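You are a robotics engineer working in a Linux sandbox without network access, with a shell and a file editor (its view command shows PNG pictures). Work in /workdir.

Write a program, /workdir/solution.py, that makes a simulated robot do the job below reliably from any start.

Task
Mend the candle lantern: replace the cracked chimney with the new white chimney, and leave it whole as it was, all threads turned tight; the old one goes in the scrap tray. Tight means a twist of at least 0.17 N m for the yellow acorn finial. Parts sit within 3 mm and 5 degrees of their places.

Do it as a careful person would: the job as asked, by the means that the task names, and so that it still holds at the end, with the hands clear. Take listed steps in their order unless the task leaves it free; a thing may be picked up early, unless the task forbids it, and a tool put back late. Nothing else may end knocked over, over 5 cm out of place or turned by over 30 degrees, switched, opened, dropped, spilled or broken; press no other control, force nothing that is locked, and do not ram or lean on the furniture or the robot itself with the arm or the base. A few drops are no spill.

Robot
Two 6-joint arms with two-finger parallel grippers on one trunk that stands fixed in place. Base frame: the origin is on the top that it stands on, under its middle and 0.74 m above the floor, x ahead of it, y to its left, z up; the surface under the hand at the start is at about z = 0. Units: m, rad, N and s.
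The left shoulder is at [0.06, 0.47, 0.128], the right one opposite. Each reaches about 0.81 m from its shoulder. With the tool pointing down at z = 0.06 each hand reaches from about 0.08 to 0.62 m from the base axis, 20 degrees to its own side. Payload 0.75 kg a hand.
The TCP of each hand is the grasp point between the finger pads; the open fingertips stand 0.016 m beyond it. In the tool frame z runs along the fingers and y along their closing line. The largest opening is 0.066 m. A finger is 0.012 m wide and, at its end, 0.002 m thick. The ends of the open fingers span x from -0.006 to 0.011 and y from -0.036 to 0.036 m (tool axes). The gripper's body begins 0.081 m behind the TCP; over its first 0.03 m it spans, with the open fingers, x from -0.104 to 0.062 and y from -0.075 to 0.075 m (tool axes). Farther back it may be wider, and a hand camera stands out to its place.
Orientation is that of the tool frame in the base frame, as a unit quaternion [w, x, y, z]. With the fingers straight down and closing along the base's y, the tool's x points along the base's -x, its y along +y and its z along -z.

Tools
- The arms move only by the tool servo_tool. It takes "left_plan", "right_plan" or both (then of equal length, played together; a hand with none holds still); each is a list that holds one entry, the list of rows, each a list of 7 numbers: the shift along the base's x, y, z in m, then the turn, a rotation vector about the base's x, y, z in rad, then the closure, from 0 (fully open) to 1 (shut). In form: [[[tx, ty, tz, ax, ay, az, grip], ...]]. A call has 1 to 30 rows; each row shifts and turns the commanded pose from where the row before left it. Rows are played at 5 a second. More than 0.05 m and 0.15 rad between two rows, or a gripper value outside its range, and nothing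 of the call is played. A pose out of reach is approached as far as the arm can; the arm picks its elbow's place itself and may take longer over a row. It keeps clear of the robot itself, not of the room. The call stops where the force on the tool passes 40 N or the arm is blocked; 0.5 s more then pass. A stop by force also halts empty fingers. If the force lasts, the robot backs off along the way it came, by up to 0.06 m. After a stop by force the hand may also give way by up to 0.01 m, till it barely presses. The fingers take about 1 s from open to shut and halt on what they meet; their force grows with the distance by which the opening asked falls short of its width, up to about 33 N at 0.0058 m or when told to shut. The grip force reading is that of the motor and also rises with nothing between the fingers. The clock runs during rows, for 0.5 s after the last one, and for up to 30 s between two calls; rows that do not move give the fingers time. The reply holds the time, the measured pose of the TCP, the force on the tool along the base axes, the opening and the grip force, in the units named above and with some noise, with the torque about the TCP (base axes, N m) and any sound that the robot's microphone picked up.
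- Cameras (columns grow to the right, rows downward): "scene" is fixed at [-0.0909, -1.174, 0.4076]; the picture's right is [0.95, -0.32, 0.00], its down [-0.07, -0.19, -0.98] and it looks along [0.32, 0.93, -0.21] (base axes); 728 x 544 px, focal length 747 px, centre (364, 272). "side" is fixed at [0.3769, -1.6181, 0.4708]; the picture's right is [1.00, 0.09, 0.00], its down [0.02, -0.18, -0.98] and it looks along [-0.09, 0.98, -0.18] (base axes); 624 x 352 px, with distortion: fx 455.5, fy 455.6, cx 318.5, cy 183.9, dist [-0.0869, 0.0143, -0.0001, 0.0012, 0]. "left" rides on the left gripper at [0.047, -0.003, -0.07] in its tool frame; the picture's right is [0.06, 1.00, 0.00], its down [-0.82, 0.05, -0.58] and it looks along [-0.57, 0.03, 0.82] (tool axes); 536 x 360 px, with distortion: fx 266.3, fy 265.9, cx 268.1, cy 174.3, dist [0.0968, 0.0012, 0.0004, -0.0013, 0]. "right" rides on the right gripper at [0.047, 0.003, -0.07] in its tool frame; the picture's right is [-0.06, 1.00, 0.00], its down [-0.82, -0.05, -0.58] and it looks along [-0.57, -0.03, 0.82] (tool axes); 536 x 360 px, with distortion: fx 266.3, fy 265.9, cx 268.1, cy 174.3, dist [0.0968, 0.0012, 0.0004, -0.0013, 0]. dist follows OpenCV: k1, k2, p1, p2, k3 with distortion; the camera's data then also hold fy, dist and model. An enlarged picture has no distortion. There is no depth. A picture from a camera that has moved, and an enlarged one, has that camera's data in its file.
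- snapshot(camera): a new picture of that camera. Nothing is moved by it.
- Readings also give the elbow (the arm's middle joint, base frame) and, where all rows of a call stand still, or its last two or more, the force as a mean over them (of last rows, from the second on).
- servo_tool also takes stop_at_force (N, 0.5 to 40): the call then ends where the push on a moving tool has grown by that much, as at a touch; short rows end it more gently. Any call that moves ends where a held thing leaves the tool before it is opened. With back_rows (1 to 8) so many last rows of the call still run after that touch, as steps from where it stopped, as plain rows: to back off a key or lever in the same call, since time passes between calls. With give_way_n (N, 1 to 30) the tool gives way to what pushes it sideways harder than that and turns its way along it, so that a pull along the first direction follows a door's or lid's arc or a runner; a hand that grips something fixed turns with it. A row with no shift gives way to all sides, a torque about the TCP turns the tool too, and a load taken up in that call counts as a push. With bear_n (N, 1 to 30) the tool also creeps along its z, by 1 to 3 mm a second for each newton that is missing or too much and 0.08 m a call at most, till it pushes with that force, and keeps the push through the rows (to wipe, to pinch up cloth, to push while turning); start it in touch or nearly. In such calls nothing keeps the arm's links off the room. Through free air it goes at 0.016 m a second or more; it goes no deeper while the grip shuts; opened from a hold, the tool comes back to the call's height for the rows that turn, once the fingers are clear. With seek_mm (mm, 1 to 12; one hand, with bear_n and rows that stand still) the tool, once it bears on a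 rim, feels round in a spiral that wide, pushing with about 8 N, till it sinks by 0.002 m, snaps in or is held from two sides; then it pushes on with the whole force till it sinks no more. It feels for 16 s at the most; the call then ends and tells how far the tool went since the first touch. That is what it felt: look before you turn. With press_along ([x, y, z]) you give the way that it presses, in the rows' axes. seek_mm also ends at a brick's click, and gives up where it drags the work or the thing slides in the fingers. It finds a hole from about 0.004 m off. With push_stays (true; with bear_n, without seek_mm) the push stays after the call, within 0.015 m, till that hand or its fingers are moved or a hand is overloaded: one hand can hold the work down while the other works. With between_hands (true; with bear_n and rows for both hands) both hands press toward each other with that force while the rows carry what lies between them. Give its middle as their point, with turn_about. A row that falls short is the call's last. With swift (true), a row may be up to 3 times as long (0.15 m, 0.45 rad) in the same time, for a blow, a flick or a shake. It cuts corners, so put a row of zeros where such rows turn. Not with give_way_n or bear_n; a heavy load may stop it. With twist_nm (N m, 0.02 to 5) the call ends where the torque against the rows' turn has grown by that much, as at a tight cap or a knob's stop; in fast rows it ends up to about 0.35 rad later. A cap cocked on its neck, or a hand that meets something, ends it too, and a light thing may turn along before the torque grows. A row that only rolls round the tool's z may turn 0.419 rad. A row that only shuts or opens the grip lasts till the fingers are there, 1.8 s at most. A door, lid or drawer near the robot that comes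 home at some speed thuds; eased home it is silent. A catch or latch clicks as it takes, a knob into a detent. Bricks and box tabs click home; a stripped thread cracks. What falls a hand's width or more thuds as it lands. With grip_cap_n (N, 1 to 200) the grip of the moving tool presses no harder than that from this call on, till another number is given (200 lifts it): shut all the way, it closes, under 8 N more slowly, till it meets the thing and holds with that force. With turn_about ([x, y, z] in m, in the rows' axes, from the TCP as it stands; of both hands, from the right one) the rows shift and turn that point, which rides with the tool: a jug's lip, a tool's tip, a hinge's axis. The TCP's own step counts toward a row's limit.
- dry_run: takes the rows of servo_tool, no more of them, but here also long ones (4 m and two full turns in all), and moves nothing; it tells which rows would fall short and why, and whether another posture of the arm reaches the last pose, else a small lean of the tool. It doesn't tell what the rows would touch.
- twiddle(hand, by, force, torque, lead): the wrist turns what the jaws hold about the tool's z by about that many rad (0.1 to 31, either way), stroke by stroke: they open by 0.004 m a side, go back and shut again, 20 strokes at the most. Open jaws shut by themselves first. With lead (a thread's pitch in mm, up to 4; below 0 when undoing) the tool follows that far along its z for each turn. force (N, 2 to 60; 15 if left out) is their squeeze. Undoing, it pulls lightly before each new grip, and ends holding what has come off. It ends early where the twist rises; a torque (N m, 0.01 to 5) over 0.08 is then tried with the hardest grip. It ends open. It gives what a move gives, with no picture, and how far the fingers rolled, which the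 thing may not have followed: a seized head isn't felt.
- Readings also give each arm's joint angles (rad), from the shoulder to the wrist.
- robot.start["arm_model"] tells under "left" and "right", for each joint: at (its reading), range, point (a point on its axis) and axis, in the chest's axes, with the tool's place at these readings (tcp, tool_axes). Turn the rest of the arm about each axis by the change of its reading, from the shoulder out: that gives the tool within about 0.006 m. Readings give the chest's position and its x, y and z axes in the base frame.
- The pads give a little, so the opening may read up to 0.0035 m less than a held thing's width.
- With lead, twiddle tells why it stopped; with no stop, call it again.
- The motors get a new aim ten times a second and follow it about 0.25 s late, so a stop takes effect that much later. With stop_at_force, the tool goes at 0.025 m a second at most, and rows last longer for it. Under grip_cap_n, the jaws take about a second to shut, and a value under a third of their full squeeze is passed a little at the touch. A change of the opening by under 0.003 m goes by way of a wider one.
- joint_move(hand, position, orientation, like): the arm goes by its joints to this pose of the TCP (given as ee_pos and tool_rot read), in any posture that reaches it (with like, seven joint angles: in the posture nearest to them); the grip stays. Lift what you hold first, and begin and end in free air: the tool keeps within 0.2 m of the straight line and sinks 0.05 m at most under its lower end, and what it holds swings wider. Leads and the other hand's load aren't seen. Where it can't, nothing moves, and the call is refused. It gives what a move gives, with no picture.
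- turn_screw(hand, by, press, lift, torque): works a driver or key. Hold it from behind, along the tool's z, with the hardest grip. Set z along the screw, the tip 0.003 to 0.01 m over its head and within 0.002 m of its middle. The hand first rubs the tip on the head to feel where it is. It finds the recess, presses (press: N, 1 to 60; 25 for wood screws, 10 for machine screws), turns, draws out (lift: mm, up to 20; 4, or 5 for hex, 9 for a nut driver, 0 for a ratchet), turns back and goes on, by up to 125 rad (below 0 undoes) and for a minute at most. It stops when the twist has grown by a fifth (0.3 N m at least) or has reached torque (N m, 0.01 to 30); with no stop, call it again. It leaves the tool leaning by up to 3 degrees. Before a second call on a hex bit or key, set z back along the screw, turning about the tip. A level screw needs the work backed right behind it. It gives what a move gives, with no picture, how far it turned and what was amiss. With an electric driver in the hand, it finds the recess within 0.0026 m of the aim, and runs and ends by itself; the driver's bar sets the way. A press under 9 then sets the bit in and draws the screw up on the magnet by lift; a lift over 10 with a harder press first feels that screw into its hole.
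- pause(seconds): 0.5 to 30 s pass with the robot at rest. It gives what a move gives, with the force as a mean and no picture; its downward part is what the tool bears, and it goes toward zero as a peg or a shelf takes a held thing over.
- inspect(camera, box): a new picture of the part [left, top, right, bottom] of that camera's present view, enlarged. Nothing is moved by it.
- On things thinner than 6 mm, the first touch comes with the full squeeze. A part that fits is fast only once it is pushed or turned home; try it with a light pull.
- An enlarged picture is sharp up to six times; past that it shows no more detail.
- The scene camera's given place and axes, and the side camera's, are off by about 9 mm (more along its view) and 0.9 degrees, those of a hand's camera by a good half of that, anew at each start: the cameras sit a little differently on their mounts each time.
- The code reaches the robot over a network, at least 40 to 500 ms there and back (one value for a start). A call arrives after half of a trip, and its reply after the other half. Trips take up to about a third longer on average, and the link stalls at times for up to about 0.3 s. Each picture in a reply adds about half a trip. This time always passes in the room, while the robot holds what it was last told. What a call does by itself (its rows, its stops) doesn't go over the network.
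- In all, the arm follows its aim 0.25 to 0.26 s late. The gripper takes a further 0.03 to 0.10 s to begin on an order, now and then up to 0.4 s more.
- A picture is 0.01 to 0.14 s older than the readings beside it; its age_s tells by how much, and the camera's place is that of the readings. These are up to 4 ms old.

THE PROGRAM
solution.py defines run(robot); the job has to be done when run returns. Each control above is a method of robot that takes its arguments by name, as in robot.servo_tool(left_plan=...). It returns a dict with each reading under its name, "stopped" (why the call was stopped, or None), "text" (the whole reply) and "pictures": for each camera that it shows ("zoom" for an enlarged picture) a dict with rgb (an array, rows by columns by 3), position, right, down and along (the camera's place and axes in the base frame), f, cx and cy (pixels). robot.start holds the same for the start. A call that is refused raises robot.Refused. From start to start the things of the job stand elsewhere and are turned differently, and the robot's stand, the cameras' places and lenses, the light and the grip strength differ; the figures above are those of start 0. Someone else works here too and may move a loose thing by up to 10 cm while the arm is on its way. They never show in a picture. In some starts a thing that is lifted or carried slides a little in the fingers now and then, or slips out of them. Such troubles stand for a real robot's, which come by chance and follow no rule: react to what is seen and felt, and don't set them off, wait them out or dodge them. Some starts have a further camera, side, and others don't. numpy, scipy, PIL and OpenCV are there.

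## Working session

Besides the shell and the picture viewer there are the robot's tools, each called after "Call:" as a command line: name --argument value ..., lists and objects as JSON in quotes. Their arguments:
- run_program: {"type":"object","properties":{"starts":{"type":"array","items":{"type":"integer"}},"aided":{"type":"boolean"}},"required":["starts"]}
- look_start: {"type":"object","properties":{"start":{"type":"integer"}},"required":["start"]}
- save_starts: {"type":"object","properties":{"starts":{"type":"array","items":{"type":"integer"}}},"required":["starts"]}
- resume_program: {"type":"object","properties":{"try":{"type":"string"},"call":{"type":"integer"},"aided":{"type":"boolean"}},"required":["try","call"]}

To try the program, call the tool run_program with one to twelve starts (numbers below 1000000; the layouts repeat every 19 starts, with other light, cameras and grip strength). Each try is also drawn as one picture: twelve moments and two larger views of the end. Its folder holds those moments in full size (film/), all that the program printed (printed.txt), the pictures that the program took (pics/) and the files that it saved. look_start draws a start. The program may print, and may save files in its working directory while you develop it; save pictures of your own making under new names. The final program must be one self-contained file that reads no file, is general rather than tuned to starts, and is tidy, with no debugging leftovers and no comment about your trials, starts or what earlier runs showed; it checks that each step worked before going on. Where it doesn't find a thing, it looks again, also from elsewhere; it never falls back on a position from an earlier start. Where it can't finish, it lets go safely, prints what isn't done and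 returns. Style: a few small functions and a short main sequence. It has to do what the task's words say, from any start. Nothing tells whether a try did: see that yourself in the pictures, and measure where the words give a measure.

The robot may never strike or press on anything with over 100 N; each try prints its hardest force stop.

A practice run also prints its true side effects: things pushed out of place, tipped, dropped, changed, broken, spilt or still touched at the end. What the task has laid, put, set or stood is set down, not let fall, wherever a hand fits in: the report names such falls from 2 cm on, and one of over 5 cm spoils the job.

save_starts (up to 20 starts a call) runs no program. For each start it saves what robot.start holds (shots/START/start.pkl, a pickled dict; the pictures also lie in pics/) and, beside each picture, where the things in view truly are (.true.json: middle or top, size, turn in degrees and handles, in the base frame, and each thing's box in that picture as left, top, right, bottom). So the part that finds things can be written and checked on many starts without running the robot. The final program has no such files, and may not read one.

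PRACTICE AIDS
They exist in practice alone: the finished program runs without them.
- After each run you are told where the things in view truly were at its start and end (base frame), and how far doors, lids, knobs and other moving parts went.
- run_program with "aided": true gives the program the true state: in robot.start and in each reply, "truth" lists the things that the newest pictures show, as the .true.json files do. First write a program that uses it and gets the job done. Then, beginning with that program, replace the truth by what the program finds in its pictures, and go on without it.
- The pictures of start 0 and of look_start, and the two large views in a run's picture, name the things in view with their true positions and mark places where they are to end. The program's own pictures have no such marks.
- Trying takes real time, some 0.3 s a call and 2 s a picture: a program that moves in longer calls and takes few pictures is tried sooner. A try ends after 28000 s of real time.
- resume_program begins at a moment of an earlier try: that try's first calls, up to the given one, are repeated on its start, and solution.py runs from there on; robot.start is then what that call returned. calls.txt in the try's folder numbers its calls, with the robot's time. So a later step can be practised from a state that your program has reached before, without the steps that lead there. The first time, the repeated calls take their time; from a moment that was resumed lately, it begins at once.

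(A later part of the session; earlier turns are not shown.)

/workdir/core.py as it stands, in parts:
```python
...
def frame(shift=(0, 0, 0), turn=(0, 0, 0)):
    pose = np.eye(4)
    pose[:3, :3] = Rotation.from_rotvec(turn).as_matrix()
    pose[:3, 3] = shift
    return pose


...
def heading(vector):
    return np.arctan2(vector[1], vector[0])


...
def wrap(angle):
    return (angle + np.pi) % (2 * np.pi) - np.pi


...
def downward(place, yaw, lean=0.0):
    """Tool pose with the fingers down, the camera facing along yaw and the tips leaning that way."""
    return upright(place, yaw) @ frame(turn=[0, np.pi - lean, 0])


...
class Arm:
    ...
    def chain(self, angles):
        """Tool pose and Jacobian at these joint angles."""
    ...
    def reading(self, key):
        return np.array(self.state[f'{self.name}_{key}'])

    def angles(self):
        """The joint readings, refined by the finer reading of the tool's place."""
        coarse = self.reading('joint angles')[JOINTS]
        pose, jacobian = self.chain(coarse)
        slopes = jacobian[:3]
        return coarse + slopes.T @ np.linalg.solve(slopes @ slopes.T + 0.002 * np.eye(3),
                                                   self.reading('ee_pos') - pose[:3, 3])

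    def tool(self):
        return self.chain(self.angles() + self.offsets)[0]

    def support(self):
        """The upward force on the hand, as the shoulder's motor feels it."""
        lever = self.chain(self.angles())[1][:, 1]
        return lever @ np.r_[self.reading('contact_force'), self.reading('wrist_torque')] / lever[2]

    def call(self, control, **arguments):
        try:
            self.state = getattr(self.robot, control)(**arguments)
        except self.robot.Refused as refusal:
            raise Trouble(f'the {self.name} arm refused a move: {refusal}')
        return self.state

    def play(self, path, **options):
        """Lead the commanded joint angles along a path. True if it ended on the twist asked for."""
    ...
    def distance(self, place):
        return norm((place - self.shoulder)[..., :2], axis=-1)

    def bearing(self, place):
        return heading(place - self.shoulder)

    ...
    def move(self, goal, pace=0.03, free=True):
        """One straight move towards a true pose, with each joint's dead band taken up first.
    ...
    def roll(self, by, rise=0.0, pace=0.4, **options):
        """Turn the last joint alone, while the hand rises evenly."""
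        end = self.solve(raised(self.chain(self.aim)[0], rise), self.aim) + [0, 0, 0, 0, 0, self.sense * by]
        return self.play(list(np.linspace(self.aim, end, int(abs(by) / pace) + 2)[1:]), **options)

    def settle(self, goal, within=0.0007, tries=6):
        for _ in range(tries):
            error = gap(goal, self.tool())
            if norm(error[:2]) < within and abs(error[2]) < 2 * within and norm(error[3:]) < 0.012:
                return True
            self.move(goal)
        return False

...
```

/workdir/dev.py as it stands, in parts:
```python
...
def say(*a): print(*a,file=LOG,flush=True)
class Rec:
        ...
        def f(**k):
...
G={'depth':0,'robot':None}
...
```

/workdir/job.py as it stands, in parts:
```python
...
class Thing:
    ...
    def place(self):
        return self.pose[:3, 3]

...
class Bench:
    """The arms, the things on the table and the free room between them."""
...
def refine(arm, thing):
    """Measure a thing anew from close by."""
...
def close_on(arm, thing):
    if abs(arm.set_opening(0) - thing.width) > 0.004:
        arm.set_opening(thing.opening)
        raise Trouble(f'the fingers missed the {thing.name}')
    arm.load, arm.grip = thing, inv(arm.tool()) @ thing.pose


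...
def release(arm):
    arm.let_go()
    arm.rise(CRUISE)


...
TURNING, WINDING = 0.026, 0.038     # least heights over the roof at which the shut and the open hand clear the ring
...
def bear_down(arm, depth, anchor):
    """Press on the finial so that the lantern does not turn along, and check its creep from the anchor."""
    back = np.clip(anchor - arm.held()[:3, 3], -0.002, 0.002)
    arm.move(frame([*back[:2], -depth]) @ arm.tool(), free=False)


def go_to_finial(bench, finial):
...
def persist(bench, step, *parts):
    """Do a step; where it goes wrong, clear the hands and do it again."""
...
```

```bash
cd /workdir && sed -n 1,420p job.py
```

```text
# ---------------------------------------------------------------- the things

@dataclass(eq=False)
class Thing:
    name: str
    model: list
    probes: list
    radius: float
    height: float
    hold: float = 0.0           # height of the grasp point above its foot
    width: float = 0.0          # what the fingers close on
    opening: float = WIDEST     # how far they open round it
    cruise: float = 0.19        # height of its foot while it is carried
    round: bool = True
    seat: np.ndarray = None     # its place in the lantern
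    fitted: list = None         # its shape as a part of the lantern
    match: float = 0.55         # share of its outline that a picture has to show
    mounted: bool = False
    pose: np.ndarray = None
    turned: float = 0.0         # how far a finial has been turned off
    misses: int = 0             # how often it failed to take its thread
    screwed_down: float = None  # height at which a finial was seen while it was tight

    @property
    def place(self):
        return self.pose[:3, 3]

    @property
    def yaw(self):
        return heading(self.pose[:, 0])

    def hull(self):
        return lathe([(self.radius * 1000 + 8, z) for z in (0, self.height * 1000)]), self.pose


class Bench:
    """The arms, the things on the table and the free room between them."""

    def __init__(self, robot):
        self.arms = [Arm(robot, 'left'), Arm(robot, 'right')]
        self.lantern = Thing('lantern', [], [], 0.082, 0.229, 0.226, 0.0055, 0.03, 0.012, False)
        self.roof = Thing('roof', ROOF + HOLES, ROOF_PROBES, 0.078, 0.079, 0.076, 0.0055, 0.03, 0.19, False,
                          ROOF_SEAT, ROOF)
        self.old, self.new = (Thing(name, CHIMNEY, CHIMNEY_PROBES, 0.028, 0.124, 0.111, 0.056,
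                                    seat=CHIMNEY_SEAT, fitted=SLEEVE) for name in ('cracked chimney', 'white chimney'))
        self.finials = [Thing('finial', FINIAL, FINIAL_PROBES, 0.0125, 0.031, 0.021, 0.0245, 0.036, 0.245,
                              seat=post + ROOF_TOP, fitted=FINIAL) for post in POSTS]
        self.tray = Thing('scrap tray', TRAY, [], 0.1, 0.03, match=0.85)
        self.parts = [self.roof, self.old, self.new, *self.finials]
        self.room, self.home, self.surveys = None, None, 0
        for part in [self.roof, self.old, *self.finials]:
            self.set_mounted(part, True)

    def set_mounted(self, part, mounted):
        part.mounted = mounted
        self.lantern.model = STAND + [solid for part in self.parts if part.mounted
                                      for solid in shifted(part.fitted, part.seat)]
        self.lantern.probes = [(colour, *np.add(pair, 1000 * ROOF_SEAT))
                               for colour, *pair in ROOF_PROBES] if self.roof.mounted else STAND_PROBES

    def seat(self, part):
        return level(self.lantern.pose) @ frame(part.seat)

    def standing(self, but=None):
        """The known things that stand on the table."""
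        busy = [but, *(arm.load for arm in self.arms)]
        return [thing for thing in [self.lantern, self.tray, *self.parts]
                if thing.pose is not None and not thing.mounted and thing not in busy]

    def arm_for(self, *places):
        """The arm that best reaches all these places; the other one gets out of its way."""
        return self.alone(min(self.arms, key=lambda arm: max(arm.distance(place) for place in places)))

    def alone(self, arm):
        for other in self.arms:
            if other is not arm:
                other.travel(resting(other))
        return arm


# ---------------------------------------------------------------- looking

STANDING = [0.01, 0.01, 0.003, 0.006, 0.006, 0.1]
VIEWS = ((0.06, 0), (0.14, 0.3), (0.14, -0.3), (-0.03, 0.15), (0.2, 0))


def stance(arm, degrees, radius, height, facing=None):
    """Tool pose at a bearing inward from straight ahead and a radius from the shoulder."""
    place = arm.shoulder * [1, 1, 0] + around(radius, arm.sense * degrees, height)
    return downward(place, arm.sense * np.radians(degrees if facing is None else facing))


def resting(arm):
    return stance(arm, 0, 0.25, 0.31)


def viewpoint(arm, place, back=0.06, swing=0.0, height=CRUISE):
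    """Tool pose that faces a place from nearer the shoulder, swung aside round it."""
    radius = np.clip(arm.distance(place) - back, 0.24, 0.46)
    spot = arm.shoulder * [1, 1, 0] + radius * unit(arm.bearing(place) + arm.sense * swing) + [0, 0, height]
    facing = heading(place - spot) if norm((place - spot)[:2]) > 0.04 else arm.bearing(place)
    return downward(spot, facing)


def sweep(arm, turn):
    """Wide views of the table, which also show where the camera sits on the hand."""
    pictures = []
    for degrees, facing in ((0, 100), (10, 10), (45, 45), (80, 80)):
        arm.travel(stance(arm, degrees + turn, 0.24 + abs(turn) / 300, 0.30, facing + turn))
        pictures.append(arm.look())
    if arm.find_mount(pictures) < 0.7:
        raise Trouble(f'the {arm.name} camera does not show its fingers clearly')
    for picture in pictures:
        arm.place_camera(picture)
    return pictures


def whole_lantern(picture, lantern):
    """For each of its three ways round, the lantern's best pose in a picture and how well it matches."""
    def refit(guess):
        return fit(picture, lantern.model, guess, [0.02] * 3 + [0.06, 0.06, 0.2], 18)
    guesses = likely_poses(picture, WHOLE_PROBES, CELLS[::2, ::2].reshape(-1, 3), np.radians(np.arange(0, 120, 12)), 2)
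    pose, quality = best(map(refit, guesses))
    return [refit(pose @ upright([0, 0, 0], turn * 2 * np.pi / 3)) for turn in range(3)] if quality > 0.5 else []


def survey(bench):
    """Look over the table with both hands, calibrate them on the lantern and map the free room."""
    lantern, pictures, sightings = bench.lantern, [], []
    turn, bench.surveys = (0, -12, 12)[bench.surveys % 3], bench.surveys + 1
    for arm in bench.arms:
        arm.restart(arm.posture(resting(arm)))
    for arm in bench.arms:
        pictures += [(arm, picture) for picture in sweep(bench.alone(arm), turn)]
    found = [pair for _, picture in pictures for pair in whole_lantern(picture, lantern)]
    if not found:
        raise Trouble('the lantern is not to be seen')
    lantern.pose = best(found)[0]
    for arm in bench.arms[::-1]:
        for back, swing, height in ((0.05, 0, 0.27), (0.11, 0.1, 0.29), (0.11, -0.35, 0.28)):
            bench.alone(arm).travel(viewpoint(arm, lantern.place, back, swing + turn / 150, height))
            picture = arm.look()
            pictures.append((arm, picture))
            found = whole_lantern(picture, lantern)
            if found:
                sightings.append((arm, picture, found))
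    calibrate(bench, sightings)
    for arm, picture in pictures:
        arm.place_camera(picture)
    chart(bench, [picture for _, picture in pictures])


def calibrate(bench, sightings):
    def nearest(found, yaw):
        return min(found, key=lambda pair: abs(wrap(heading(pair[0][:, 0]) - yaw)))
    if any(sum(seen[0] is arm for seen in sightings) < 2 for arm in bench.arms):
        raise Trouble('the lantern was not seen well enough')
    yaw = max((heading(pose[:, 0]) for pose, _ in sightings[0][2]),
              key=lambda yaw: sum(nearest(found, yaw)[1] for _, _, found in sightings))
    relative = [(arm, picture.angles, inv(picture.pose) @ nearest(found, yaw)[0]) for arm, picture, found in sightings]
    bench.lantern.pose, miss = find_offsets(bench.arms, relative, upright(bench.lantern.place, yaw))
    if miss > 8:
        raise Trouble('the views of the lantern disagree')


def chart(bench, pictures):
    """Find the white chimney, the tray and the free room in the survey's pictures."""
    places = CELLS[away_from(bench.lantern.place) > 0.1][::2]
    found = [fit(picture, CHIMNEY, guess, [0.01, 0.01, 0.002, 0.004, 0.004, 0.1])
             for picture in pictures for guess in likely_poses(picture, CHIMNEY_PROBES, places, count=1)]
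    pose, quality = best(found)
    if quality < 0.6:
        raise Trouble('the white chimney is not to be seen')
    bench.new.pose = upright(pose[:3, 3] * [1, 1, 0])
    light, colour = top_view(pictures, [bench.lantern.hull(), bench.new.hull()])
    bench.tray.pose = tray_pose(light, colour, True)
    if bench.tray.pose is None:
        raise Trouble('the scrap tray is not to be seen')
    for thing in (bench.lantern, bench.new):
        covered = away_from(thing.place) < thing.radius + 0.03
        light[covered] = colour[covered] = 0
    bench.room = free_room(light, colour)


def away_from(place):
    return norm((CELLS - place)[..., :2], axis=-1)


def guesses(bench, picture, thing, others):
    """Poses near a thing's last place at which the picture may show it."""
    near = away_from(thing.place) < 0.15
    if thing is bench.tray:
        pose = tray_pose(*top_view([picture], [other.hull() for other in others]), near)
        return [] if pose is None else [pose]
    for other in others:
        near &= away_from(other.place) > other.radius + thing.radius - 0.005
    turns = [0] if thing.round else np.radians([0, -20, 20, -40, 40])
    return [upright(guess[:3, 3], thing.yaw + turn)
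            for guess in likely_poses(picture, thing.probes, CELLS[near]) for turn in turns]


def recognise(bench, picture, thing):
    """Find a thing in a picture: where it was, or else anywhere near. True if it is found."""
    others = [other for other in bench.standing(thing) if other is not bench.tray]
    blockers = [(solid, other.pose) for other in others for solid in other.model]
    pose, quality = fit(picture, thing.model, level(thing.pose), STANDING, 12, blockers)
    if quality < thing.match:
        found = [fit(picture, thing.model, guess, STANDING, 12, blockers)
                 for guess in guesses(bench, picture, thing, others)]
        pose, quality = best(found)
    if quality >= thing.match:
        thing.pose = pose
    return quality >= thing.match


def level(pose):
    return upright(pose[:3, 3], heading(pose[:, 0]))


def locate(bench, arm, thing):
    """Look for a thing from above its last place, then from other sides."""
    if not arm.load:
        arm.open_wide()
    for back, swing in VIEWS:
        view = viewpoint(arm, thing.place, back, swing)
        if arm.load and arm.load.radius > 0.02:
            spot = viewpoint(arm, thing.place, back / 2, -0.3 if swing <= 0 else 0.3)[:3, 3]
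            view = downward(spot, arm.bearing(spot))
        arm.travel(level(view @ arm.grip) if arm.load else view)
        if recognise(bench, arm.look(), thing):
            return
    raise Trouble(f'the {thing.name} is not to be seen')


def refine(arm, thing):
    """Measure a thing anew from close by."""
    picture = arm.look()
    for reach in (12, 28):
        pose, quality = fit(picture, thing.model, level(thing.pose), [0.004, 0.004, 0.003, 0.005, 0.005, 0.05], reach)
        if quality >= thing.match:
            thing.pose = pose
            return
    raise Trouble(f'the {thing.name} is not where it was')


def measure_grip(arm):
    """See how the load lies in the fingers."""
    picture, thing = arm.look(), arm.load
    arm.place_camera(picture)
    pivot = frame([0, 0, thing.hold])
    model, prior = shifted(thing.model, -pivot[:3, 3]), arm.held() @ pivot
    sway = 0.003 if thing.model is FINIAL else 0.1      # a finial's outline hardly shows how it leans
    spread = [0.003, 0.003, 0.01, sway, sway, 1e-4 if thing.round else 0.05]
    pose, quality = best(fit(picture, model, raised(prior, -slide), spread, 18) for slide in (0, 0.006, 0.012))
    if quality < 0.5:
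        raise Trouble(f'the {thing.name} does not lie in the fingers as it should')
    arm.grip = inv(arm.tool()) @ pose @ inv(pivot)


def check_grip(arm):
    """A part that is to go into the lantern has to sit well in the fingers."""
    measure_grip(arm)
    if inv(arm.grip)[2, 3] > arm.load.hold + 0.005:
        raise Trouble(f'the {arm.load.name} has slid in the fingers')


# ---------------------------------------------------------------- picking and placing

def grip_for(bench, arm, part):
    """The tool's pose in a part's frame: across the ring or between the posts, leaning as reach needs."""
    seat = bench.seat(part) if part.seat is not None else part.pose
    away = arm.bearing(seat[:3, 3]) - heading(seat[:, 0])
    first, step, draw = ((away, 1, 0) if part.model is FINIAL else
                         (np.pi / 6, np.pi / 3, 0.06) if part.model is CHIMNEY else (0, np.pi, 0.03))
    yaw = first + step * np.round((away - first) / step)
    for lean in np.radians(np.arange(0, 21 if part.round else 37, 2)):
        hold = downward([0, 0, part.hold], yaw, lean) @ frame([-0.003 * (not part.round), 0, 0])
        if part.model is FINIAL or all(arm.reaches(pose @ hold) for pose in (raised(seat, draw), raised(part.pose, 0.02))):
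            break
    return hold


def hover(arm, thing, hold):
    """Bring the open fingers just above a thing that was seen a moment ago."""
    above = thing.height - thing.hold + 0.024
    arm.travel(level(thing.pose) @ hold)
    arm.move(arm.eased(raised(level(thing.pose) @ hold, above)))
    refine(arm, thing)
    arm.set_opening(thing.opening)
    arm.settle(arm.eased(raised(level(thing.pose) @ hold, above)), 0.002)


def grasp(arm, thing, hold):
    hover(arm, thing, hold)
    arm.settle(level(thing.pose) @ hold, 0.001)
    close_on(arm, thing)


def close_on(arm, thing):
    if abs(arm.set_opening(0) - thing.width) > 0.004:
        arm.set_opening(thing.opening)
        raise Trouble(f'the fingers missed the {thing.name}')
    arm.load, arm.grip = thing, inv(arm.tool()) @ thing.pose


def pick(bench, arm, part):
    """Take a part from its seat or from the table, and lift it clear."""
    locate(bench, arm, bench.lantern if part.mounted else part)
    seat = bench.seat(part)
    if part.mounted:
        part.pose = seat
    elif part.round:
        part.pose = upright(part.place, heading(seat[:, 0]) + arm.bearing(part.place) - arm.bearing(seat[:3, 3]))
    grasp(arm, part, grip_for(bench, arm, part))
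    arm.move(arm.eased(raised(arm.held(), 0.025)), 0.005)
    bench.set_mounted(part, False)
    arm.rise(part.cruise)


def descend(arm, goal, within):
    """Bring the load down to a pose in short steps, so that the joints' friction acts one way only."""
    for _ in range(6):
        arm.settle(arm.eased(raised(goal, 0.009)), 0.0015, 3)
        for by in (0.006, 0.003, 0):
            arm.move(arm.eased(raised(goal, by)))
        if norm((goal - arm.held())[:2, 3]) < within:
            return


def lower(arm, goal, start, within=None):
    """Lower the load on a pose till it rests. Gives how much higher than that pose it stands."""
    if within:
        descend(arm, raised(goal, start), within)
    supports = []
    for aimed in np.arange(start - 0.004, -0.025, -0.004):
        arm.move(arm.eased(raised(goal, aimed)), free=False)
        height = arm.held()[2, 3] - goal[2, 3]
        supports.append(arm.support())
        if height > aimed + 0.009 or (height > aimed + 0.002 and supports[-1] > supports[0] + 6):
            return height
    raise Trouble(f'the {arm.load.name} found nothing to stand on')


def release(arm):
    arm.let_go()
    arm.rise(CRUISE)


def set_down(arm, goal):
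    arm.travel(goal)
    arm.move(arm.eased(raised(goal, 0.04)))
    measure_grip(arm)
    if lower(arm, goal, 0.008, 0.003) > 0.007:
        raise Trouble(f'something is in the way of the {arm.load.name}')
    release(arm)


def free_place(bench, arm, part):
    """The best place on the table for a part and for the hand round it, and how good it is."""
    ahead = 0.33 if part.model is FINIAL else 0.48
    margins = [bench.room - max(part.radius + 0.015, 0.06), away_from(0) - 0.15, ahead - CELLS[..., 0],
               0.14 - abs(arm.distance(CELLS) - 0.39)]
    for other in bench.standing(part):
        beside = 0.115 if other.height > part.hold + 0.06 else max(part.radius + 0.015, 0.035)
        margins.append(away_from(other.place) - other.radius - beside)
    if part.model is FINIAL and bench.roof.mounted:
        margins.append(away_from(free_place(bench, roof_arm(bench), bench.roof)[0]) - 0.11)
    merit = np.minimum(np.min(margins, 0), 0.015) - 0.02 * away_from(bench.lantern.place)
    return CELLS[np.unravel_index(merit.argmax(), merit.shape)], merit.max()


def roof_arm(bench):
    """The arm that reaches the lantern's ring and has room to lay the roof aside."""
    def merit(arm):
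        return free_place(bench, arm, bench.roof)[1] - 0.25 * max(arm.distance(bench.lantern.place) - 0.49, 0)
    return max(bench.arms, key=merit)


def park(bench, arm):
    """Stand the load on a free place; a place where that fails is not tried again."""
    place, merit = free_place(bench, arm, arm.load)
    if merit < -0.03:
        raise Trouble(f'there is no room for the {arm.load.name}')
    askew = 0 if arm.load.round else heading(-arm.tool()[:, 0]) - arm.bearing(arm.tool()[:3, 3])
    try:
        set_down(arm, arm.turned(place, arm.bearing(place) + askew))
    except Trouble:
        bench.room = np.minimum(bench.room, away_from(place) + 0.03)
        raise


# ---------------------------------------------------------------- the lantern as a whole

def carry_lantern(bench, goal):
    """Lift the whole lantern by its ring, just clear of the table, and stand it at a pose nearby."""
    lantern = bench.lantern
    arm = bench.arm_for(lantern.place, goal[:3, 3])
    locate(bench, arm, lantern)
    grasp(arm, lantern, grip_for(bench, arm, lantern))
    arm.settle(arm.eased(raised(level(lantern.pose), lantern.cruise)), 0.004)
    arm.move(arm.eased(raised(goal, lantern.cruise)), 0.008)
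    lower(arm, goal, lantern.cruise)
    release(arm)
    locate(bench, arm, lantern)
    if norm((lantern.place - goal[:3, 3])[:2]) > 0.012:
        raise Trouble('the lantern did not come to its place')


def draw_near(bench):
    """If a finial is too far off for a hand to turn it from straight above, bring the lantern nearer."""
    def farthest(places):
        posts = apply(upright([0, 0, 0], lantern.yaw), POSTS)
        return np.max([np.min([arm.distance(places + post) for arm in bench.arms], 0) for post in posts], 0)
    lantern = bench.lantern
    locate(bench, bench.arm_for(lantern.place), lantern)
    if farthest(lantern.place) > 0.522:
        bench.home = lantern.pose if bench.home is None else bench.home
        margin = np.min([bench.room - 0.095, away_from(bench.new.place) - 0.135, away_from(0) - 0.16], 0)
```

```bash
cd /workdir && sed -n 420,690p job.py; cat main.py
```

```text
        margin = np.min([bench.room - 0.095, away_from(bench.new.place) - 0.135, away_from(0) - 0.16], 0)
        cost = away_from(lantern.place) + 3 * np.maximum(farthest(CELLS) - 0.508, 0) + 6 * np.maximum(-margin, 0)
        carry_lantern(bench, upright(CELLS[np.unravel_index(cost.argmin(), cost.shape)], lantern.yaw))


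def put_back(bench):
    if bench.home is not None and norm((bench.home - bench.lantern.pose)[:2, 3]) > 0.025:
        carry_lantern(bench, upright(bench.home[:3, 3] * [1, 1, 0], heading(bench.home[:, 0])))


# ---------------------------------------------------------------- threads

STROKE, PITCH = 5.8, 0.00125
THREAD, TURNS = 0.007, 6.2      # how far a finial rises and turns till it is free
TURNING, WINDING = 0.026, 0.038     # least heights over the roof at which the shut and the open hand clear the ring
TIGHT = 0.23                    # twist in N m to which it is turned home


def wind(arm, way):
    """Turn the wrist to where it has a whole stroke ahead: way 1 screws on, -1 off."""
    arm.roll(-way * STROKE / 2 - arm.sense * (arm.aim[5] + arm.offsets[5]))


def regrip(arm, finial, way):
    """Open, wind the wrist back above the finial, centre the fingers on it and close. Gives how far it is undone."""
    if arm.load:
        arm.let_go()
    arm.move(frame(finial.place + [0, 0, WINDING] - arm.tool()[:3, 3]) @ arm.tool())
    wind(arm, way)
    refine(arm, finial)
    if finial.screwed_down is None:
        finial.screwed_down = finial.place[2]
    undone = finial.place[2] - finial.screwed_down
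    hold = max(finial.hold, TURNING - undone)
    arm.settle(downward(finial.place + [0, 0, hold], arm.bearing(finial.place) + way * STROKE / 2), 0.001)
    close_on(arm, finial)
    return undone


def bear_down(arm, depth, anchor):
    """Press on the finial so that the lantern does not turn along, and check its creep from the anchor."""
    back = np.clip(anchor - arm.held()[:3, 3], -0.002, 0.002)
    arm.move(frame([*back[:2], -depth]) @ arm.tool(), free=False)


def go_to_finial(bench, finial):
    arm = bench.arm_for(bench.seat(finial)[:3, 3])
    locate(bench, arm, bench.lantern)
    undone = 0 if finial.screwed_down is None else np.clip(finial.place[2] - finial.screwed_down, 0, THREAD)
    finial.pose = raised(bench.seat(finial), undone)
    hover(arm, finial, grip_for(bench, arm, finial))
    return arm


def comes_off(bench, arm, finial):
    """Raise the finial a little. True if the roof stays behind; otherwise it is lowered again."""
    start, drift = arm.tool(), (arm.held() - bench.seat(finial))[:3, 3] * [1, 1, 0]
    arm.move(raised(start, 0.014), 0.004, free=False)
    picture, prior = arm.look(), frame(drift) @ level(bench.lantern.pose)
    shape = shifted(STAND + shifted(ROOF, ROOF_SEAT), -finial.seat)
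    fits = [fit(picture, shape, prior @ frame(finial.seat), [0.004, 0.004, 0.01, 0.06, 0.06, 0.15], 18,
                start=raised(prior, by) @ frame(finial.seat)) for by in (0, 0.006, 0.012)]
    pose, quality = best(fits)
    if quality < 0.4 or arm.held()[2, 3] - pose[2, 3] < THREAD + 0.005:
        arm.move(start, 0.004, free=False)
        return False
    bench.lantern.pose = level(pose) @ frame(-finial.seat)
    bench.set_mounted(finial, False)
    return True


def unscrew(bench, finial):
    """Turn a finial off, bearing on it all the while, and stand it on the table."""
    if not finial.mounted:
        return
    arm = go_to_finial(bench, finial)
    anchor = finial.place
    for _ in range(12):
        undone = regrip(arm, finial, -1)
        bear_down(arm, 0.001 if finial.turned else 0.006, anchor)
        arm.roll(-STROKE, PITCH)
        finial.turned += STROKE / (2 * np.pi)
        if finial.turned > TURNS and undone > THREAD - 1.5 * PITCH and comes_off(bench, arm, finial):
            return park(bench, arm)
    raise Trouble('the finial does not come off')


def sight_stud(arm, place, facing):
    """Where a stud stands, measured with the finial held beside it."""
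    arm.settle(arm.eased(arm.turned(place + 0.018 * unit(facing) + [0, 0, 0.021], facing)), 0.002)
    check_grip(arm)
    picture, steps = arm.look(), np.arange(-3, 4) * 0.0025
    fits = [fit(picture, STUD, frame(place), [0.004, 0.004, 0.0005, 0.003, 0.003, 0.001], 5, start=frame(place + [x, y, 0]))
            for x in steps for y in steps]
    pose, quality = best(fits)
    if quality < 0.55:
        raise Trouble('a stud is not to be seen')
    return np.r_[pose[:2, 3], place[2]]


def first_turn(bench, arm, finial, goal):
    """Stand the finial lightly on its stud and turn it once. True if that drew it down or made it fast."""
    descend(arm, raised(goal, THREAD + 0.004), 0.0005)
    for height in (THREAD, THREAD - 0.004):
        arm.move(arm.eased(raised(goal, height)), free=False)
    before = arm.held()[:3, 3]
    bench.set_mounted(finial, True)
    if norm((before - goal[:3, 3])[:2]) < 0.001 and abs(before[2] - goal[2, 3] - THREAD) < 0.003:
        jammed = arm.roll(STROKE, 0, twist_nm=0.1)
        moved = arm.held()[:3, 3] - before
        if not jammed and moved[2] < -0.0008 and norm(moved[:2]) < 0.002:
            return True
    return not comes_off(bench, arm, finial)


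def start_thread(bench, finial):
    """Fetch a finial and start it on its stud; after two misses, aim a little to one side or another."""
    arm = bench.arm_for(bench.seat(finial)[:3, 3], finial.place)
    pick(bench, arm, finial)
    check_grip(arm)
    locate(bench, arm, bench.lantern)
    place = np.r_[bench.seat(finial)[:2, 3], finial.screwed_down]
    facing = arm.bearing(place) + STROKE / 2
    arm.travel(arm.turned(place, arm.bearing(place)))
    arm.move(arm.eased(raised(level(arm.held()), place[2] + 0.025 - arm.held()[2, 3])))
    wind(arm, 1)
    aside = 0.0007 * unit(facing + 2.1 * (finial.misses - 2)) * (finial.misses >= 2)
    if not first_turn(bench, arm, finial, arm.turned(sight_stud(arm, place, facing) + aside, facing)):
        finial.misses += 1
        raise Trouble('the finial did not go on its stud')
    return arm


def screw_on(bench, finial):
    arm = go_to_finial(bench, finial) if finial.mounted else start_thread(bench, finial)
    anchor = finial.place if arm.load is None else arm.held()[:3, 3]
    for _ in range(10):
        undone = regrip(arm, finial, 1)
        last = undone < 2 * PITCH
        bear_down(arm, 0.004 if last else 0.001, anchor)
        if arm.roll(STROKE, -PITCH, 0.1 if last else 0.4, twist_nm=0.1):
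            return tighten(arm, finial, anchor)
    raise Trouble('the finial does not take its thread')


def tighten(arm, finial, anchor):
    for depth in (0.009, 0.012, 0.015):
        if regrip(arm, finial, 1) > 0.002:
            raise Trouble('the finial is stuck above the roof')
        bear_down(arm, depth, anchor)
        if arm.roll(0.5, 0, 0.02, twist_nm=TIGHT):
            return release(arm)
    raise Trouble('the finial does not get tight')


# ---------------------------------------------------------------- roof and chimneys

def take_roof_off(bench):
    if bench.roof.mounted:
        arm = bench.alone(roof_arm(bench))
        pick(bench, arm, bench.roof)
        measure_grip(arm)
        park(bench, arm)


def in_tray(bench, arm):
    locate(bench, arm, bench.old)
    locate(bench, arm, bench.tray)
    return (abs(apply(inv(bench.tray.pose), bench.old.place)[:2]) < [0.04, 0.06]).all()


def scrap_old_chimney(bench):
    old, tray = bench.old, bench.tray
    arm = bench.arm_for(tray.place)
    if old.mounted or not in_tray(bench, arm):
        locate(bench, arm, tray)
        pick(bench, arm, old)
        measure_grip(arm)
        set_down(arm, arm.turned(tray.place + [0, 0, 0.004], arm.bearing(tray.place)))
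        if not in_tray(bench, arm):
            raise Trouble('the cracked chimney is not in the tray')


def seat_new_chimney(bench):
    new = bench.new
    arm = bench.arm_for(bench.lantern.place, new.place)
    pick(bench, arm, new)
    check_grip(arm)
    locate(bench, arm, bench.lantern)
    arm.travel(bench.seat(new))
    for height in (0.155, 0.08, 0.025):
        arm.settle(arm.eased(raised(bench.seat(new), height)), 0.002)
    measure_grip(arm)
    refine(arm, bench.lantern)
    if lower(arm, bench.seat(new), 0.013, 0.001) > 0.005:
        raise Trouble('the white chimney does not go into its seat')
    bench.set_mounted(new, True)
    release(arm)


def put_roof_on(bench):
    roof, lantern = bench.roof, bench.lantern
    arm = bench.arm_for(lantern.place, roof.place)
    locate(bench, arm, lantern)
    above = raised(bench.seat(roof), 0.025) @ grip_for(bench, arm, roof)
    arm.travel(above)
    arm.move(arm.eased(above))
    refine(arm, lantern)
    goal = bench.seat(roof)
    pick(bench, arm, roof)
    check_grip(arm)
    locate(bench, arm, lantern)
    if norm((lantern.place - goal[:3, 3])[:2]) > 0.01:
        raise Trouble('the lantern has moved')
    arm.travel(goal)
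    measure_grip(arm)
    for miss in [0, *(0.002 * unit(angle) for angle in np.arange(6) * np.pi / 3)]:
        if lower(arm, frame(np.zeros(3) + miss) @ goal, 0.024, 0.0007) < 0.004:
            bench.set_mounted(roof, True)
            return release(arm)
    raise Trouble('the roof does not go over its studs')


# ---------------------------------------------------------------- the job

def last_look(bench):
    """Make sure that the cracked chimney is still in the tray and the lantern stands whole."""
    scrap_old_chimney(bench)
    locate(bench, bench.arm_for(bench.lantern.place), bench.lantern)


def note_fall(bench, part):
    """A part that was lost in the air is looked for below: in its seat, or on the table."""
    if norm((part.place - bench.seat(part)[:3, 3])[:2]) < 0.02:
        bench.set_mounted(part, True)
    else:
        part.pose = upright(part.place * [1, 1, 0], part.yaw)


def clear_hands(bench):
    """Stand what the hands hold on the table, or leave it on the lantern, and lift them."""
    for arm in bench.arms:
        for _ in range(4):
            with suppress(Trouble):
                if arm.load in bench.parts and not arm.load.mounted:
                    arm.rise(arm.load.cruise)
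                    park(bench, arm)
        with suppress(Trouble):
            if arm.load and not arm.load.mounted:
                below = level(arm.held())
                lower(arm, raised(below, -below[2, 3]), below[2, 3] + 0.002)
        with suppress(Trouble):
            release(arm) if arm.load else arm.rise(CRUISE)
    for part in bench.standing():
        if part in bench.parts and part.place[2] > 0.012:
            note_fall(bench, part)


def persist(bench, step, *parts):
    """Do a step; where it goes wrong, clear the hands and do it again."""
    for tries_left in range(6, -1, -1):
        try:
            return step(bench, *parts)
        except Trouble as trouble:
            print(f'{step.__name__}: {trouble}')
            clear_hands(bench)
            if not tries_left:
                raise


def run(robot):
    bench = Bench(robot)
    steps = [(survey,), (draw_near,), *((unscrew, finial) for finial in bench.finials),
             (take_roof_off,), (scrap_old_chimney,), (seat_new_chimney,), (put_roof_on,),
             *((screw_on, finial) for finial in bench.finials), (put_back,), (last_look,)]
    with suppress(Trouble):
        while steps:
            persist(bench, *steps[0])
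            steps.pop(0)
    for arm in bench.arms:
        with suppress(Trouble):
            arm.travel(resting(arm))
    print('Not done: ' + ', '.join(step[0].__name__ for step in steps) if steps else 'The lantern is mended.')
```

```bash
cd /workdir && cat dev.py; for f in exp_tight.py exp_curve.py exp_main.py mk.sh lg.sh tr.sh t22.py; do echo "--- $f"; cat $f; done; ls runs | tail -20
```

```text
# ---- dev helpers
import pickle, time, sys, os, traceback
np.set_printoptions(precision=4,suppress=True,linewidth=200)
LOG=open('log.txt','w')
def say(*a): print(*a,file=LOG,flush=True)
class Rec:
    def __init__(s,robot): s.r=robot; s.start=robot.start; s.Refused=robot.Refused; s.truth=robot.start.get('truth'); s.n=0; s.np=0; s.t=0
    def __getattr__(s,name):
        def f(**k):
            t=time.time(); r=getattr(s.r,name)(**k); s.n+=1; s.t=r.get('clock',s.t)
            if r.get('pictures'):
                s.truth=r.get('truth')
                with open('truth.txt','a') as ft: print(s.n,s.t,[(t['name'],t['centre'],t['tilt'],t['yaw']) for t in s.truth or [] if 'centre' in t],file=ft)
            if name not in('snapshot','inspect','dry_run'):
                h=k.get('hand') or ('left' if 'left_plan' in k else 'right')
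                extra={a:b for a,b in k.items() if not a.endswith('_plan') and a not in('hand','position','orientation','like')}
                say(f'        [{s.n}] {name[:5]} {h[0]} t={r["clock"]}',extra or '','p',r[h+'_ee_pos'],'q',r[h+'_joint angles'][3:4]+r[h+'_joint angles'][5:],'F',r[h+'_contact_force'],'Tz',r[h+'_wrist_torque'][2],'w',r[h+'_grip_width'],r[h+'_grip_force'],('STOP '+r['stopped']) if r['stopped'] else ('STOP '+r['text'][r['text'].index('out of reach'):][:150] if 'out of reach' in r['text'] else ''),r.get('sound') or '')
            return r
        return f
def show(pose):
    return 'p%s tilt%s yaw%.1f'%((pose[:3,3]*1e3).round(1),np.degrees(pose[:2,2]).round(1),np.degrees(heading(pose[:,0])))
def brief(x):
    if isinstance(x,(Thing,Arm)): return x.name
    if isinstance(x,np.ndarray) and x.shape==(4,4): return show(x)
    if isinstance(x,np.ndarray) and x.size<7: return str((x*1e3).round(1))
    if isinstance(x,(float,np.floating)): return '%.4f'%x
    if isinstance(x,(int,bool,np.bool_,str)): return str(x)
    if isinstance(x,tuple): return '('+', '.join(map(brief,x))+')'
    return ''
G={'depth':0,'robot':None}
NAMES={'lantern':'black candle lantern','roof':'round lantern roof','finial':'yellow acorn finial'}
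def truth_of(thing):
    T=[t for t in (G['robot'].truth or []) if t['name']==NAMES.get(thing.name,thing.name) and 'centre' in t]
    if not T or thing.pose is None: return ''
    t=min(T,key=lambda t:norm(np.array(t['centre'][:2])-thing.place[:2]))
    return 'TRUE %s z%s tilt%s yaw%s'%(t['centre'][:2],t['foot_top_z'][0],t['tilt'],t['yaw'])
def traced(f,name):
    def g(*a,**k):
        pad='  '*G['depth']; say(pad+'>',name,*map(brief,a),'t=%s n=%d'%(G['robot'].t,G['robot'].n)); G['depth']+=1
        try: r=f(*a,**k)
        except Trouble as e: say(pad+'!',name,'TROUBLE',e); raise
        finally: G['depth']-=1
        extra=[show(x.pose)+' '+truth_of(x) for x in a if isinstance(x,Thing) and x.pose is not None and name in('recognise','refine','recognise_tray')]
        if name=='descend': extra=[str(((a[1]-a[0].held())[:3,3]*1e3).round(1))]
        if name=='measure_grip': extra=['held',show(a[0].held()),'intool',show(frame(turn=[0,np.pi,0])@a[0].grip)]; a[0].load.pose=a[0].held(); extra.append(truth_of(a[0].load))
        if r is not None or extra: say(pad+'<',name,brief(r),*extra)
        return r
    g.__name__=name
    return g
_fit=fit
def fit(*a,**k):
    r=_fit(*a,**k)
    if a[1] is STUD: return r
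    say('        fit q=%.2f'%r[1],show(r[0]),'pic',getattr(a[0],'n','')); return r
_look=Arm.look
def look(self,*a,**k):
    p=_look(self,*a,**k); p.n=G['robot'].n
    os.makedirs('looks',exist_ok=True)
    pickle.dump(dict(rgb=p.rgb.astype(np.uint8),focal=p.focal,centre=p.centre,dist=p.dist,pose=p.pose,tool=self.tool(),opening=p.opening,arm=self.name,load=self.load and self.load.name,grip=self.grip,truth=G['robot'].truth,angles=p.angles),open(f'looks/{p.n:04d}.pkl','wb'))
    return p
Arm.look=look
for _n in 'note_fall comes_off sight_stud recognise_tray carry_lantern draw_near put_back go_to_finial lift_off start_thread take_roof_off scrap_old_chimney seat_new_chimney put_roof_on clear_hands survey calibrate chart recognise locate refine measure_grip hover grasp first_turn descend close_on check_grip pick lower set_down park regrip unscrew find_offsets tray_pose grip_for screw_on tighten mount seat_roof seat_chimney scrap shift_lantern locate_tray check_whole stand_up'.split():
    if _n in globals(): globals()[_n]=traced(globals()[_n],_n)
_play=Arm.play
def play(self,path,**k):
    try: return _play(self,path,**k)
    finally:
        with open('plays.txt','a') as f: print(G['robot'].n,int(self.name=='left'),int(bool(self.load)),*np.r_[self.aim,self.angles(),self.droop,self.chain(self.angles())[1].T@np.r_[self.reading('contact_force'),self.reading('wrist_torque')]].round(5),file=f)
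        if G.get('trail'):
            tau=self.chain(self.angles())[1].T@np.r_[self.reading('contact_force'),self.reading('wrist_torque')]
            say('           trail',((self.aim-self.angles())*1e3).round(1),'slack',(self.droop*1e3).round(0),'tau',tau.round(2))
Arm.play=play
_move=Arm.move
def move(self,goal,*a,**k):
    q0=self.angles(); w=self.posture(goal)-self.offsets-q0; sl=self.droop.copy(); aim=self.aim.copy()
    _move(self,goal,*a,**k)
    with open('moves.txt','a') as f: print(G['robot'].n,int(self.name=='left'),int(bool(self.load)),int(G.get('settling',0)),*np.r_[q0,w,sl,self.angles()-q0,self.aim-aim].round(5),file=f)
Arm.move=move
_settle=Arm.settle
def settle(self,goal,*a,**k):
    n=G['robot'].n; G['settling']=1; r=_settle(self,goal,*a,**k); G['settling']=0; say('      settle',r,G['robot'].n-n,(gap(goal,self.tool())*1e3).round(1)); return r
Arm.settle=settle
_support=Arm.support
def support(self):
    r=_support(self); say('          support %.1f z %.1f'%(r,self.held()[2,3]*1e3)); return r
Arm.support=support
def checkpoint(robot,name,obj):
    import types; m=types.ModuleType(__name__); m.__dict__.update(globals()); sys.modules[__name__]=m
    class P(pickle.Pickler):
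        def persistent_id(s,o):
            if o is robot: return 'robot'
            for k in('SLEEVE','STAND_PROBES','TRAY','FINIAL','ROOF','CHIMNEY','STAND','FINIAL_PROBES','ROOF_PROBES','CHIMNEY_PROBES','WHOLE_PROBES'):
                if o is globals()[k]: return k
    with open(f'ck_{name}.pkl','wb') as f: P(f).dump((robot.n,obj))
    say('CHECKPOINT',name,robot.n)
def restore(robot,path):
    class U(pickle.Unpickler):
        def persistent_load(s,o): return robot if o=='robot' else globals()[o]
        def find_class(s,m,n): return globals()[n] if n in globals() and not m.startswith(('numpy','scipy')) else super().find_class(m,n)
    robot.n,obj=U(open(path,'rb')).load()
    for a in obj.arms:
        if not hasattr(a,'droop'): a.droop=a.aim-a.angles()-a.slack
    return obj
--- exp_tight.py
def breakaway(b,finial):
    arm=go_to_finial(b,finial); anchor=finial.place; regrip(arm,finial,-1); bear_down(arm,0.010,anchor)
    T=[]
    for k in range(16):
        arm.roll(-0.025); arm.play([arm.aim]*2); T.append(float(arm.reading('wrist_torque')[2]))
    regrip(arm,finial,-1); bear_down(arm,0.002,anchor); arm.roll(-STROKE,PITCH); release(arm)
    print(arm.name[0],'%.2f'%arm.distance(finial.place),'peak %.2f'%max(np.abs(T)),'free %.2f'%abs(np.mean(T[-3:])),end=' | ')
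    say('BREAK',T)
def run(robot):
    robot=G['robot']=Rec(robot); b=Bench(robot)
    try:
        persist(b,survey); persist(b,draw_near)
        for finial in b.finials:
            breakaway(b,finial); persist(b,screw_on,finial); breakaway(b,finial); print()
    except Exception: say(traceback.format_exc()); print(traceback.format_exc()[-300:])
--- exp_curve.py
def rel(arm,finial):
    G['robot'].snapshot(camera=arm.name)
    T=[t for t in G['robot'].truth if 'centre' in t]; f=min((t for t in T if 'finial' in t['name']),key=lambda t:norm(np.array(t['centre'][:2])-finial.place[:2]))
    r=[t for t in T if 'lantern' in t['name']][0]
    return (f['yaw']-r['yaw']+180)%360-180,r['yaw']
def series(arm,finial,step,count,tag,look=True):
    for k in range(count):
        arm.roll(step); rows=[]
        for _ in range(3): arm.play([arm.aim]*3); rows.append(float(arm.reading('wrist_torque')[2]))
        say('CURVE',tag,k,'%.3f %.3f %.3f %.1f %.4f'%(np.mean(rows),arm.aim[5],arm.angles()[5],arm.reading('contact_force')[2],arm.reading('grip_width')),*(rel(arm,finial) if look else (0,0)),rows)
def run(robot):
    robot=G['robot']=Rec(robot); b=Bench(robot)
    try:
        persist(b,survey); persist(b,draw_near)
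        for finial in b.finials[1:]:
            arm=go_to_finial(b,finial); anchor=finial.place
            series(arm,finial,-0.04,3,'airoff',0); series(arm,finial,0.04,3,'airon',0)
            regrip(arm,finial,-1); bear_down(arm,0.008,anchor)
            series(arm,finial,-0.04,11,'off0')
            series(arm,finial,0.04,20,'on')
            series(arm,finial,-0.04,20,'off1')
            release(arm)
    except Exception: say(traceback.format_exc()); print(traceback.format_exc()[-300:])
--- exp_main.py
def steps(b):
    return [(survey,),(draw_near,),*((unscrew,f) for f in b.finials),(take_roof_off,),(scrap_old_chimney,),(seat_new_chimney,),(put_roof_on,),*((screw_on,f) for f in b.finials),(put_back,)]
RESUME=None
def run(robot):
    robot=G['robot']=Rec(robot); first=0
    if RESUME: b=restore(robot,'/workdir/runs/%s/ck_%d.pkl'%RESUME); first=RESUME[1]+1
    else: b=Bench(robot)
    try:
        for k,step in list(enumerate(steps(b)))[first:]:
            persist(b,*step); checkpoint(robot,str(k),b)
        for a in b.arms: a.travel(resting(a))
    except Exception: say(traceback.format_exc()); print(traceback.format_exc()[-300:])
--- mk.sh
cd /workdir; cat core.py job.py dev.py exp.py > solution.py; python3 -m pyflakes solution.py 2>/dev/null | head; python3 -c "import ast;ast.parse(open('solution.py').read())"
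--- lg.sh
# lg.sh RUN FROM TO : log lines between call numbers
python3 - "$@" <<'P'
import sys,re
run,a,b=sys.argv[1],int(sys.argv[2]),int(sys.argv[3]); quiet=len(sys.argv)>4; n=0
for l in open(f'/workdir/runs/{run}/log.txt'):
    m=re.match(r'\s*\[(\d+)\]',l)
    if m: n=int(m[1])
    if a<=n<=b:
        if quiet and (m or 'fit q' in l or 'grip_for' in l or 'support' in l): continue
        if re.match(r'\s*> (refine|recognise|grip_for|close_on|measure_grip)',l): continue
        l=re.sub(r' t=[\d.]+','',l.rstrip()); l=l.replace('servo ','').replace('the commanded pose is now the measured one','')
        l=re.sub(r' q \[[^\]]*, ([^\],]*)\]',r' r\1',l); l=re.sub(r'^\s+',lambda m:' '*(len(m[0])//2),l)
        print(l[:210])
P
--- tr.sh
# tr.sh RUN K BEFORE AFTER: log round the K-th trouble
n=$(python3 - "$1" "$2" <<'P'
import sys,re
n=0;k=0
for l in open(f'/workdir/runs/{sys.argv[1]}/log.txt'):
    m=re.match(r'\s*\[(\d+)\]',l)
    if m: n=int(m[1])
    if l.startswith('!'):
        k+=1
        if k==int(sys.argv[2]): print(n); break
P
)
sh lg.sh $1 $((n-$3)) $((n+$4)) | cut -c1-165
--- t22.py
from off import *
run=sys.argv[1]; ns=[int(x) for x in sys.argv[3:]] or looks(run)
mont([bgr(look(run,n)) for n in ns],'v/a.png',int(sys.argv[2]),labels=[str(n) for n in ns])
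035_start51
035_start55
036_start49
036_start51
037_start56
037_start57
037_start58
037_start59
037_start60
037_start61
037_start68
037_start69
037_start70
037_start71
038_start62
038_start63
038_start64
038_start65
039_start62
039_start63
```

```bash
cd /workdir && cat > exp_deep.py <<'E'
def rel(arm,finial):
    G['robot'].snapshot(camera=arm.name)
    T=[t for t in G['robot'].truth if 'centre' in t]; f=min((t for t in T if 'finial' in t['name']),key=lambda t:norm(np.array(t['centre'][:2])-finial.place[:2]))
    r=[t for t in T if 'lantern' in t['name']][0]
    return (f['yaw']-r['yaw']+180)%360-180,r['yaw']
def series(arm,finial,step,count,tag,look=True):
    for k in range(count):
        if k: arm.roll(step)
        arm.play([arm.aim]*3); t1=float(arm.reading('wrist_torque')[2])
        arm.call('pause',seconds=1.5); t2=arm.reading('wrist_torque')@arm.chain(arm.angles())[0][:3,2]
        say('CURVE',tag,k,'%.3f %.3f %.3f %.3f %.1f %.4f'%(t1,t2,arm.sense*arm.aim[5],arm.sense*(arm.aim[5]-arm.angles()[5]),arm.support(),arm.reading('grip_width')),*(rel(arm,finial) if look else (0,0)),arm.state.get('sound'))
def deep(b,arm,finial,hold):
    inward=heading(b.lantern.place-finial.place)
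    facing=arm.bearing(finial.place)+np.clip(wrap(inward+0.3-arm.bearing(finial.place)),-2.0,2.9)
    arm.move(frame(finial.place+[0,0,WINDING]-arm.tool()[:3,3])@arm.tool())
    arm.roll(wrap(arm.bearing(finial.place)-facing)-arm.sense*(arm.aim[5]+arm.offsets[5]))
    refine(arm,finial)
    arm.settle(downward(finial.place+[0,0,hold],facing),0.001)
    close_on(arm,finial)
def run(robot):
    robot=G['robot']=Rec(robot); b=Bench(robot)
    try:
        persist(b,survey); persist(b,draw_near)
        for finial,hold,press in zip(b.finials,(0.019,0.019,0.018),(0.002,0.005,0.009)):
            arm=go_to_finial(b,finial); anchor=finial.place
            deep(b,arm,finial,hold); bear_down(arm,press,anchor)
            say('CURVE head',arm.name,arm.distance(finial.place),hold,press)
            series(arm,finial,0.05,15,'on')
            release(arm); say('CURVE end',rel(arm,finial))
    except Exception: say(traceback.format_exc()); print(traceback.format_exc()[-300:])
E
cp exp_deep.py exp.py; sh mk.sh
```

```text
(no output)
```

Call:
run_program --starts '[62,63]' --aided true

```text
start 62: the program ran to its end; ended at 415 s after 295 calls; force stops 0; side effects: none; picture: runs/040_start62/film.png
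truly, at the start (base frame, m): black candle lantern middle [0.189, 0.057, 0.084], turned -96.0 degrees; white chimney middle [0.365, 0.063, 0.062], turned -2.0 degrees; round lantern roof middle [0.189, 0.057, 0.189], turned -96.0 degrees; yellow acorn finial middle [0.25, 0.051, 0.175], turned -96.0 degrees; yellow acorn finial middle [0.163, 0.114, 0.175], turned -96.0 degrees; yellow acorn finial middle [0.152, 0.007, 0.175], turned -96.0 degrees; cracked chimney middle [0.189, 0.057, 0.086], turned -96.0 degrees; scrap tray top [0.279, -0.189, 0.004], turned -19.0 degrees; wooden crow middle [0.3, 0.224, 0.041], turned -90.0 degrees; black sheep head middle [0.21, 0.242, 0.041], turned -90.0 degrees; scrap tray middle [0.279, -0.189, 0.015], turned -19.0 degrees; red drilled plinth middle [0.285, 0.4, 0.02], turned -90.0 degrees; leaflet middle [0.563, -0.01, 0.133], turned -86.0 degrees; finished sample sheep middle [0.515, 0.42, 0.097], turned -102.0 degrees
truly, at the end (base frame, m): black candle lantern middle [0.191, 0.056, 0.084], turned -108.0 degrees; white chimney middle [0.365, 0.063, 0.062], turned -2.0 degrees; round lantern roof middle [0.191, 0.056, 0.189], turned -108.0 degrees; yellow acorn finial middle [0.249, 0.036, 0.175], turned -125.0 degrees; yellow acorn finial middle [0.178, 0.116, 0.175], turned -128.0 degrees; yellow acorn finial middle [0.144, 0.014, 0.175], turned -128.0 degrees; cracked chimney middle [0.191, 0.056, 0.086], turned -108.0 degrees; scrap tray top [0.279, -0.189, 0.004], turned -19.0 degrees; black sheep head middle [0.21, 0.242, 0.041], turned -90.0 degrees; wooden crow middle [0.3, 0.224, 0.041], turned -90.0 degrees; scrap tray middle [0.279, -0.189, 0.015], turned -19.0 degrees

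start 63: the program ran to its end; ended at 509 s after 305 calls; force stops 0; side effects: none; picture: runs/040_start63/film.png
truly, at the start (base frame, m): black candle lantern middle [0.182, -0.002, 0.084], turned -114.0 degrees; white chimney middle [0.362, 0.114, 0.062], turned -107.0 degrees; round lantern roof middle [0.182, -0.002, 0.189], turned -114.0 degrees; yellow acorn finial middle [0.238, -0.027, 0.175], turned -114.0 degrees; yellow acorn finial middle [0.175, 0.06, 0.175], turned -114.0 degrees; yellow acorn finial middle [0.132, -0.038, 0.175], turned -114.0 degrees; cracked chimney middle [0.182, -0.002, 0.086], turned -114.0 degrees; scrap tray top [0.26, -0.249, 0.004], turned -144.0 degrees; finished sample sheep middle [0.515, 0.42, 0.097], turned -102.0 degrees; woolly sheep body middle [0.355, 0.595, 0.03], turned -90.0 degrees; black dowel leg middle [0.251, 0.564, 0.048], turned -90.0 degrees; red drilled plinth middle [0.285, 0.4, 0.02], turned -90.0 degrees; scrap tray middle [0.26, -0.249, 0.015], turned -144.0 degrees; leaflet middle [0.532, -0.072, 0.133], turned -89.0 degrees; black dowel leg middle [0.251, 0.616, 0.048], turned -90.0 degrees; black dowel leg middle [0.199, 0.564, 0.048], turned -90.0 degrees
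truly, at the end (base frame, m): black candle lantern middle [0.188, 0.014, 0.084], turned -136.0 degrees; white chimney middle [0.362, 0.114, 0.062], turned -107.0 degrees; round lantern roof middle [0.188, 0.014, 0.189], turned -136.0 degrees; yellow acorn finial middle [0.231, -0.03, 0.175], turned -151.0 degrees; yellow acorn finial middle [0.204, 0.074, 0.175], turned -155.0 degrees; yellow acorn finial middle [0.128, -0.001, 0.175], turned -154.0 degrees; cracked chimney middle [0.188, 0.014, 0.086], turned -136.0 degrees; scrap tray top [0.26, -0.249, 0.004], turned -144.0 degrees; black dowel leg middle [0.251, 0.564, 0.048], turned -90.0 degrees; black dowel leg middle [0.199, 0.564, 0.048], turned -90.0 degrees; red drilled plinth middle [0.285, 0.4, 0.02], turned -90.0 degrees; black dowel leg middle [0.251, 0.616, 0.048], turned -90.0 degrees; woolly sheep body middle [0.355, 0.595, 0.03], turned -90.0 degrees; black dowel leg middle [0.199, 0.616, 0.048], turned -90.0 degrees; black sheep head middle [0.21, 0.242, 0.041], turned -90.0 degrees; finished sample sheep middle [0.515, 0.42, 0.097], turned -102.0 degrees
```

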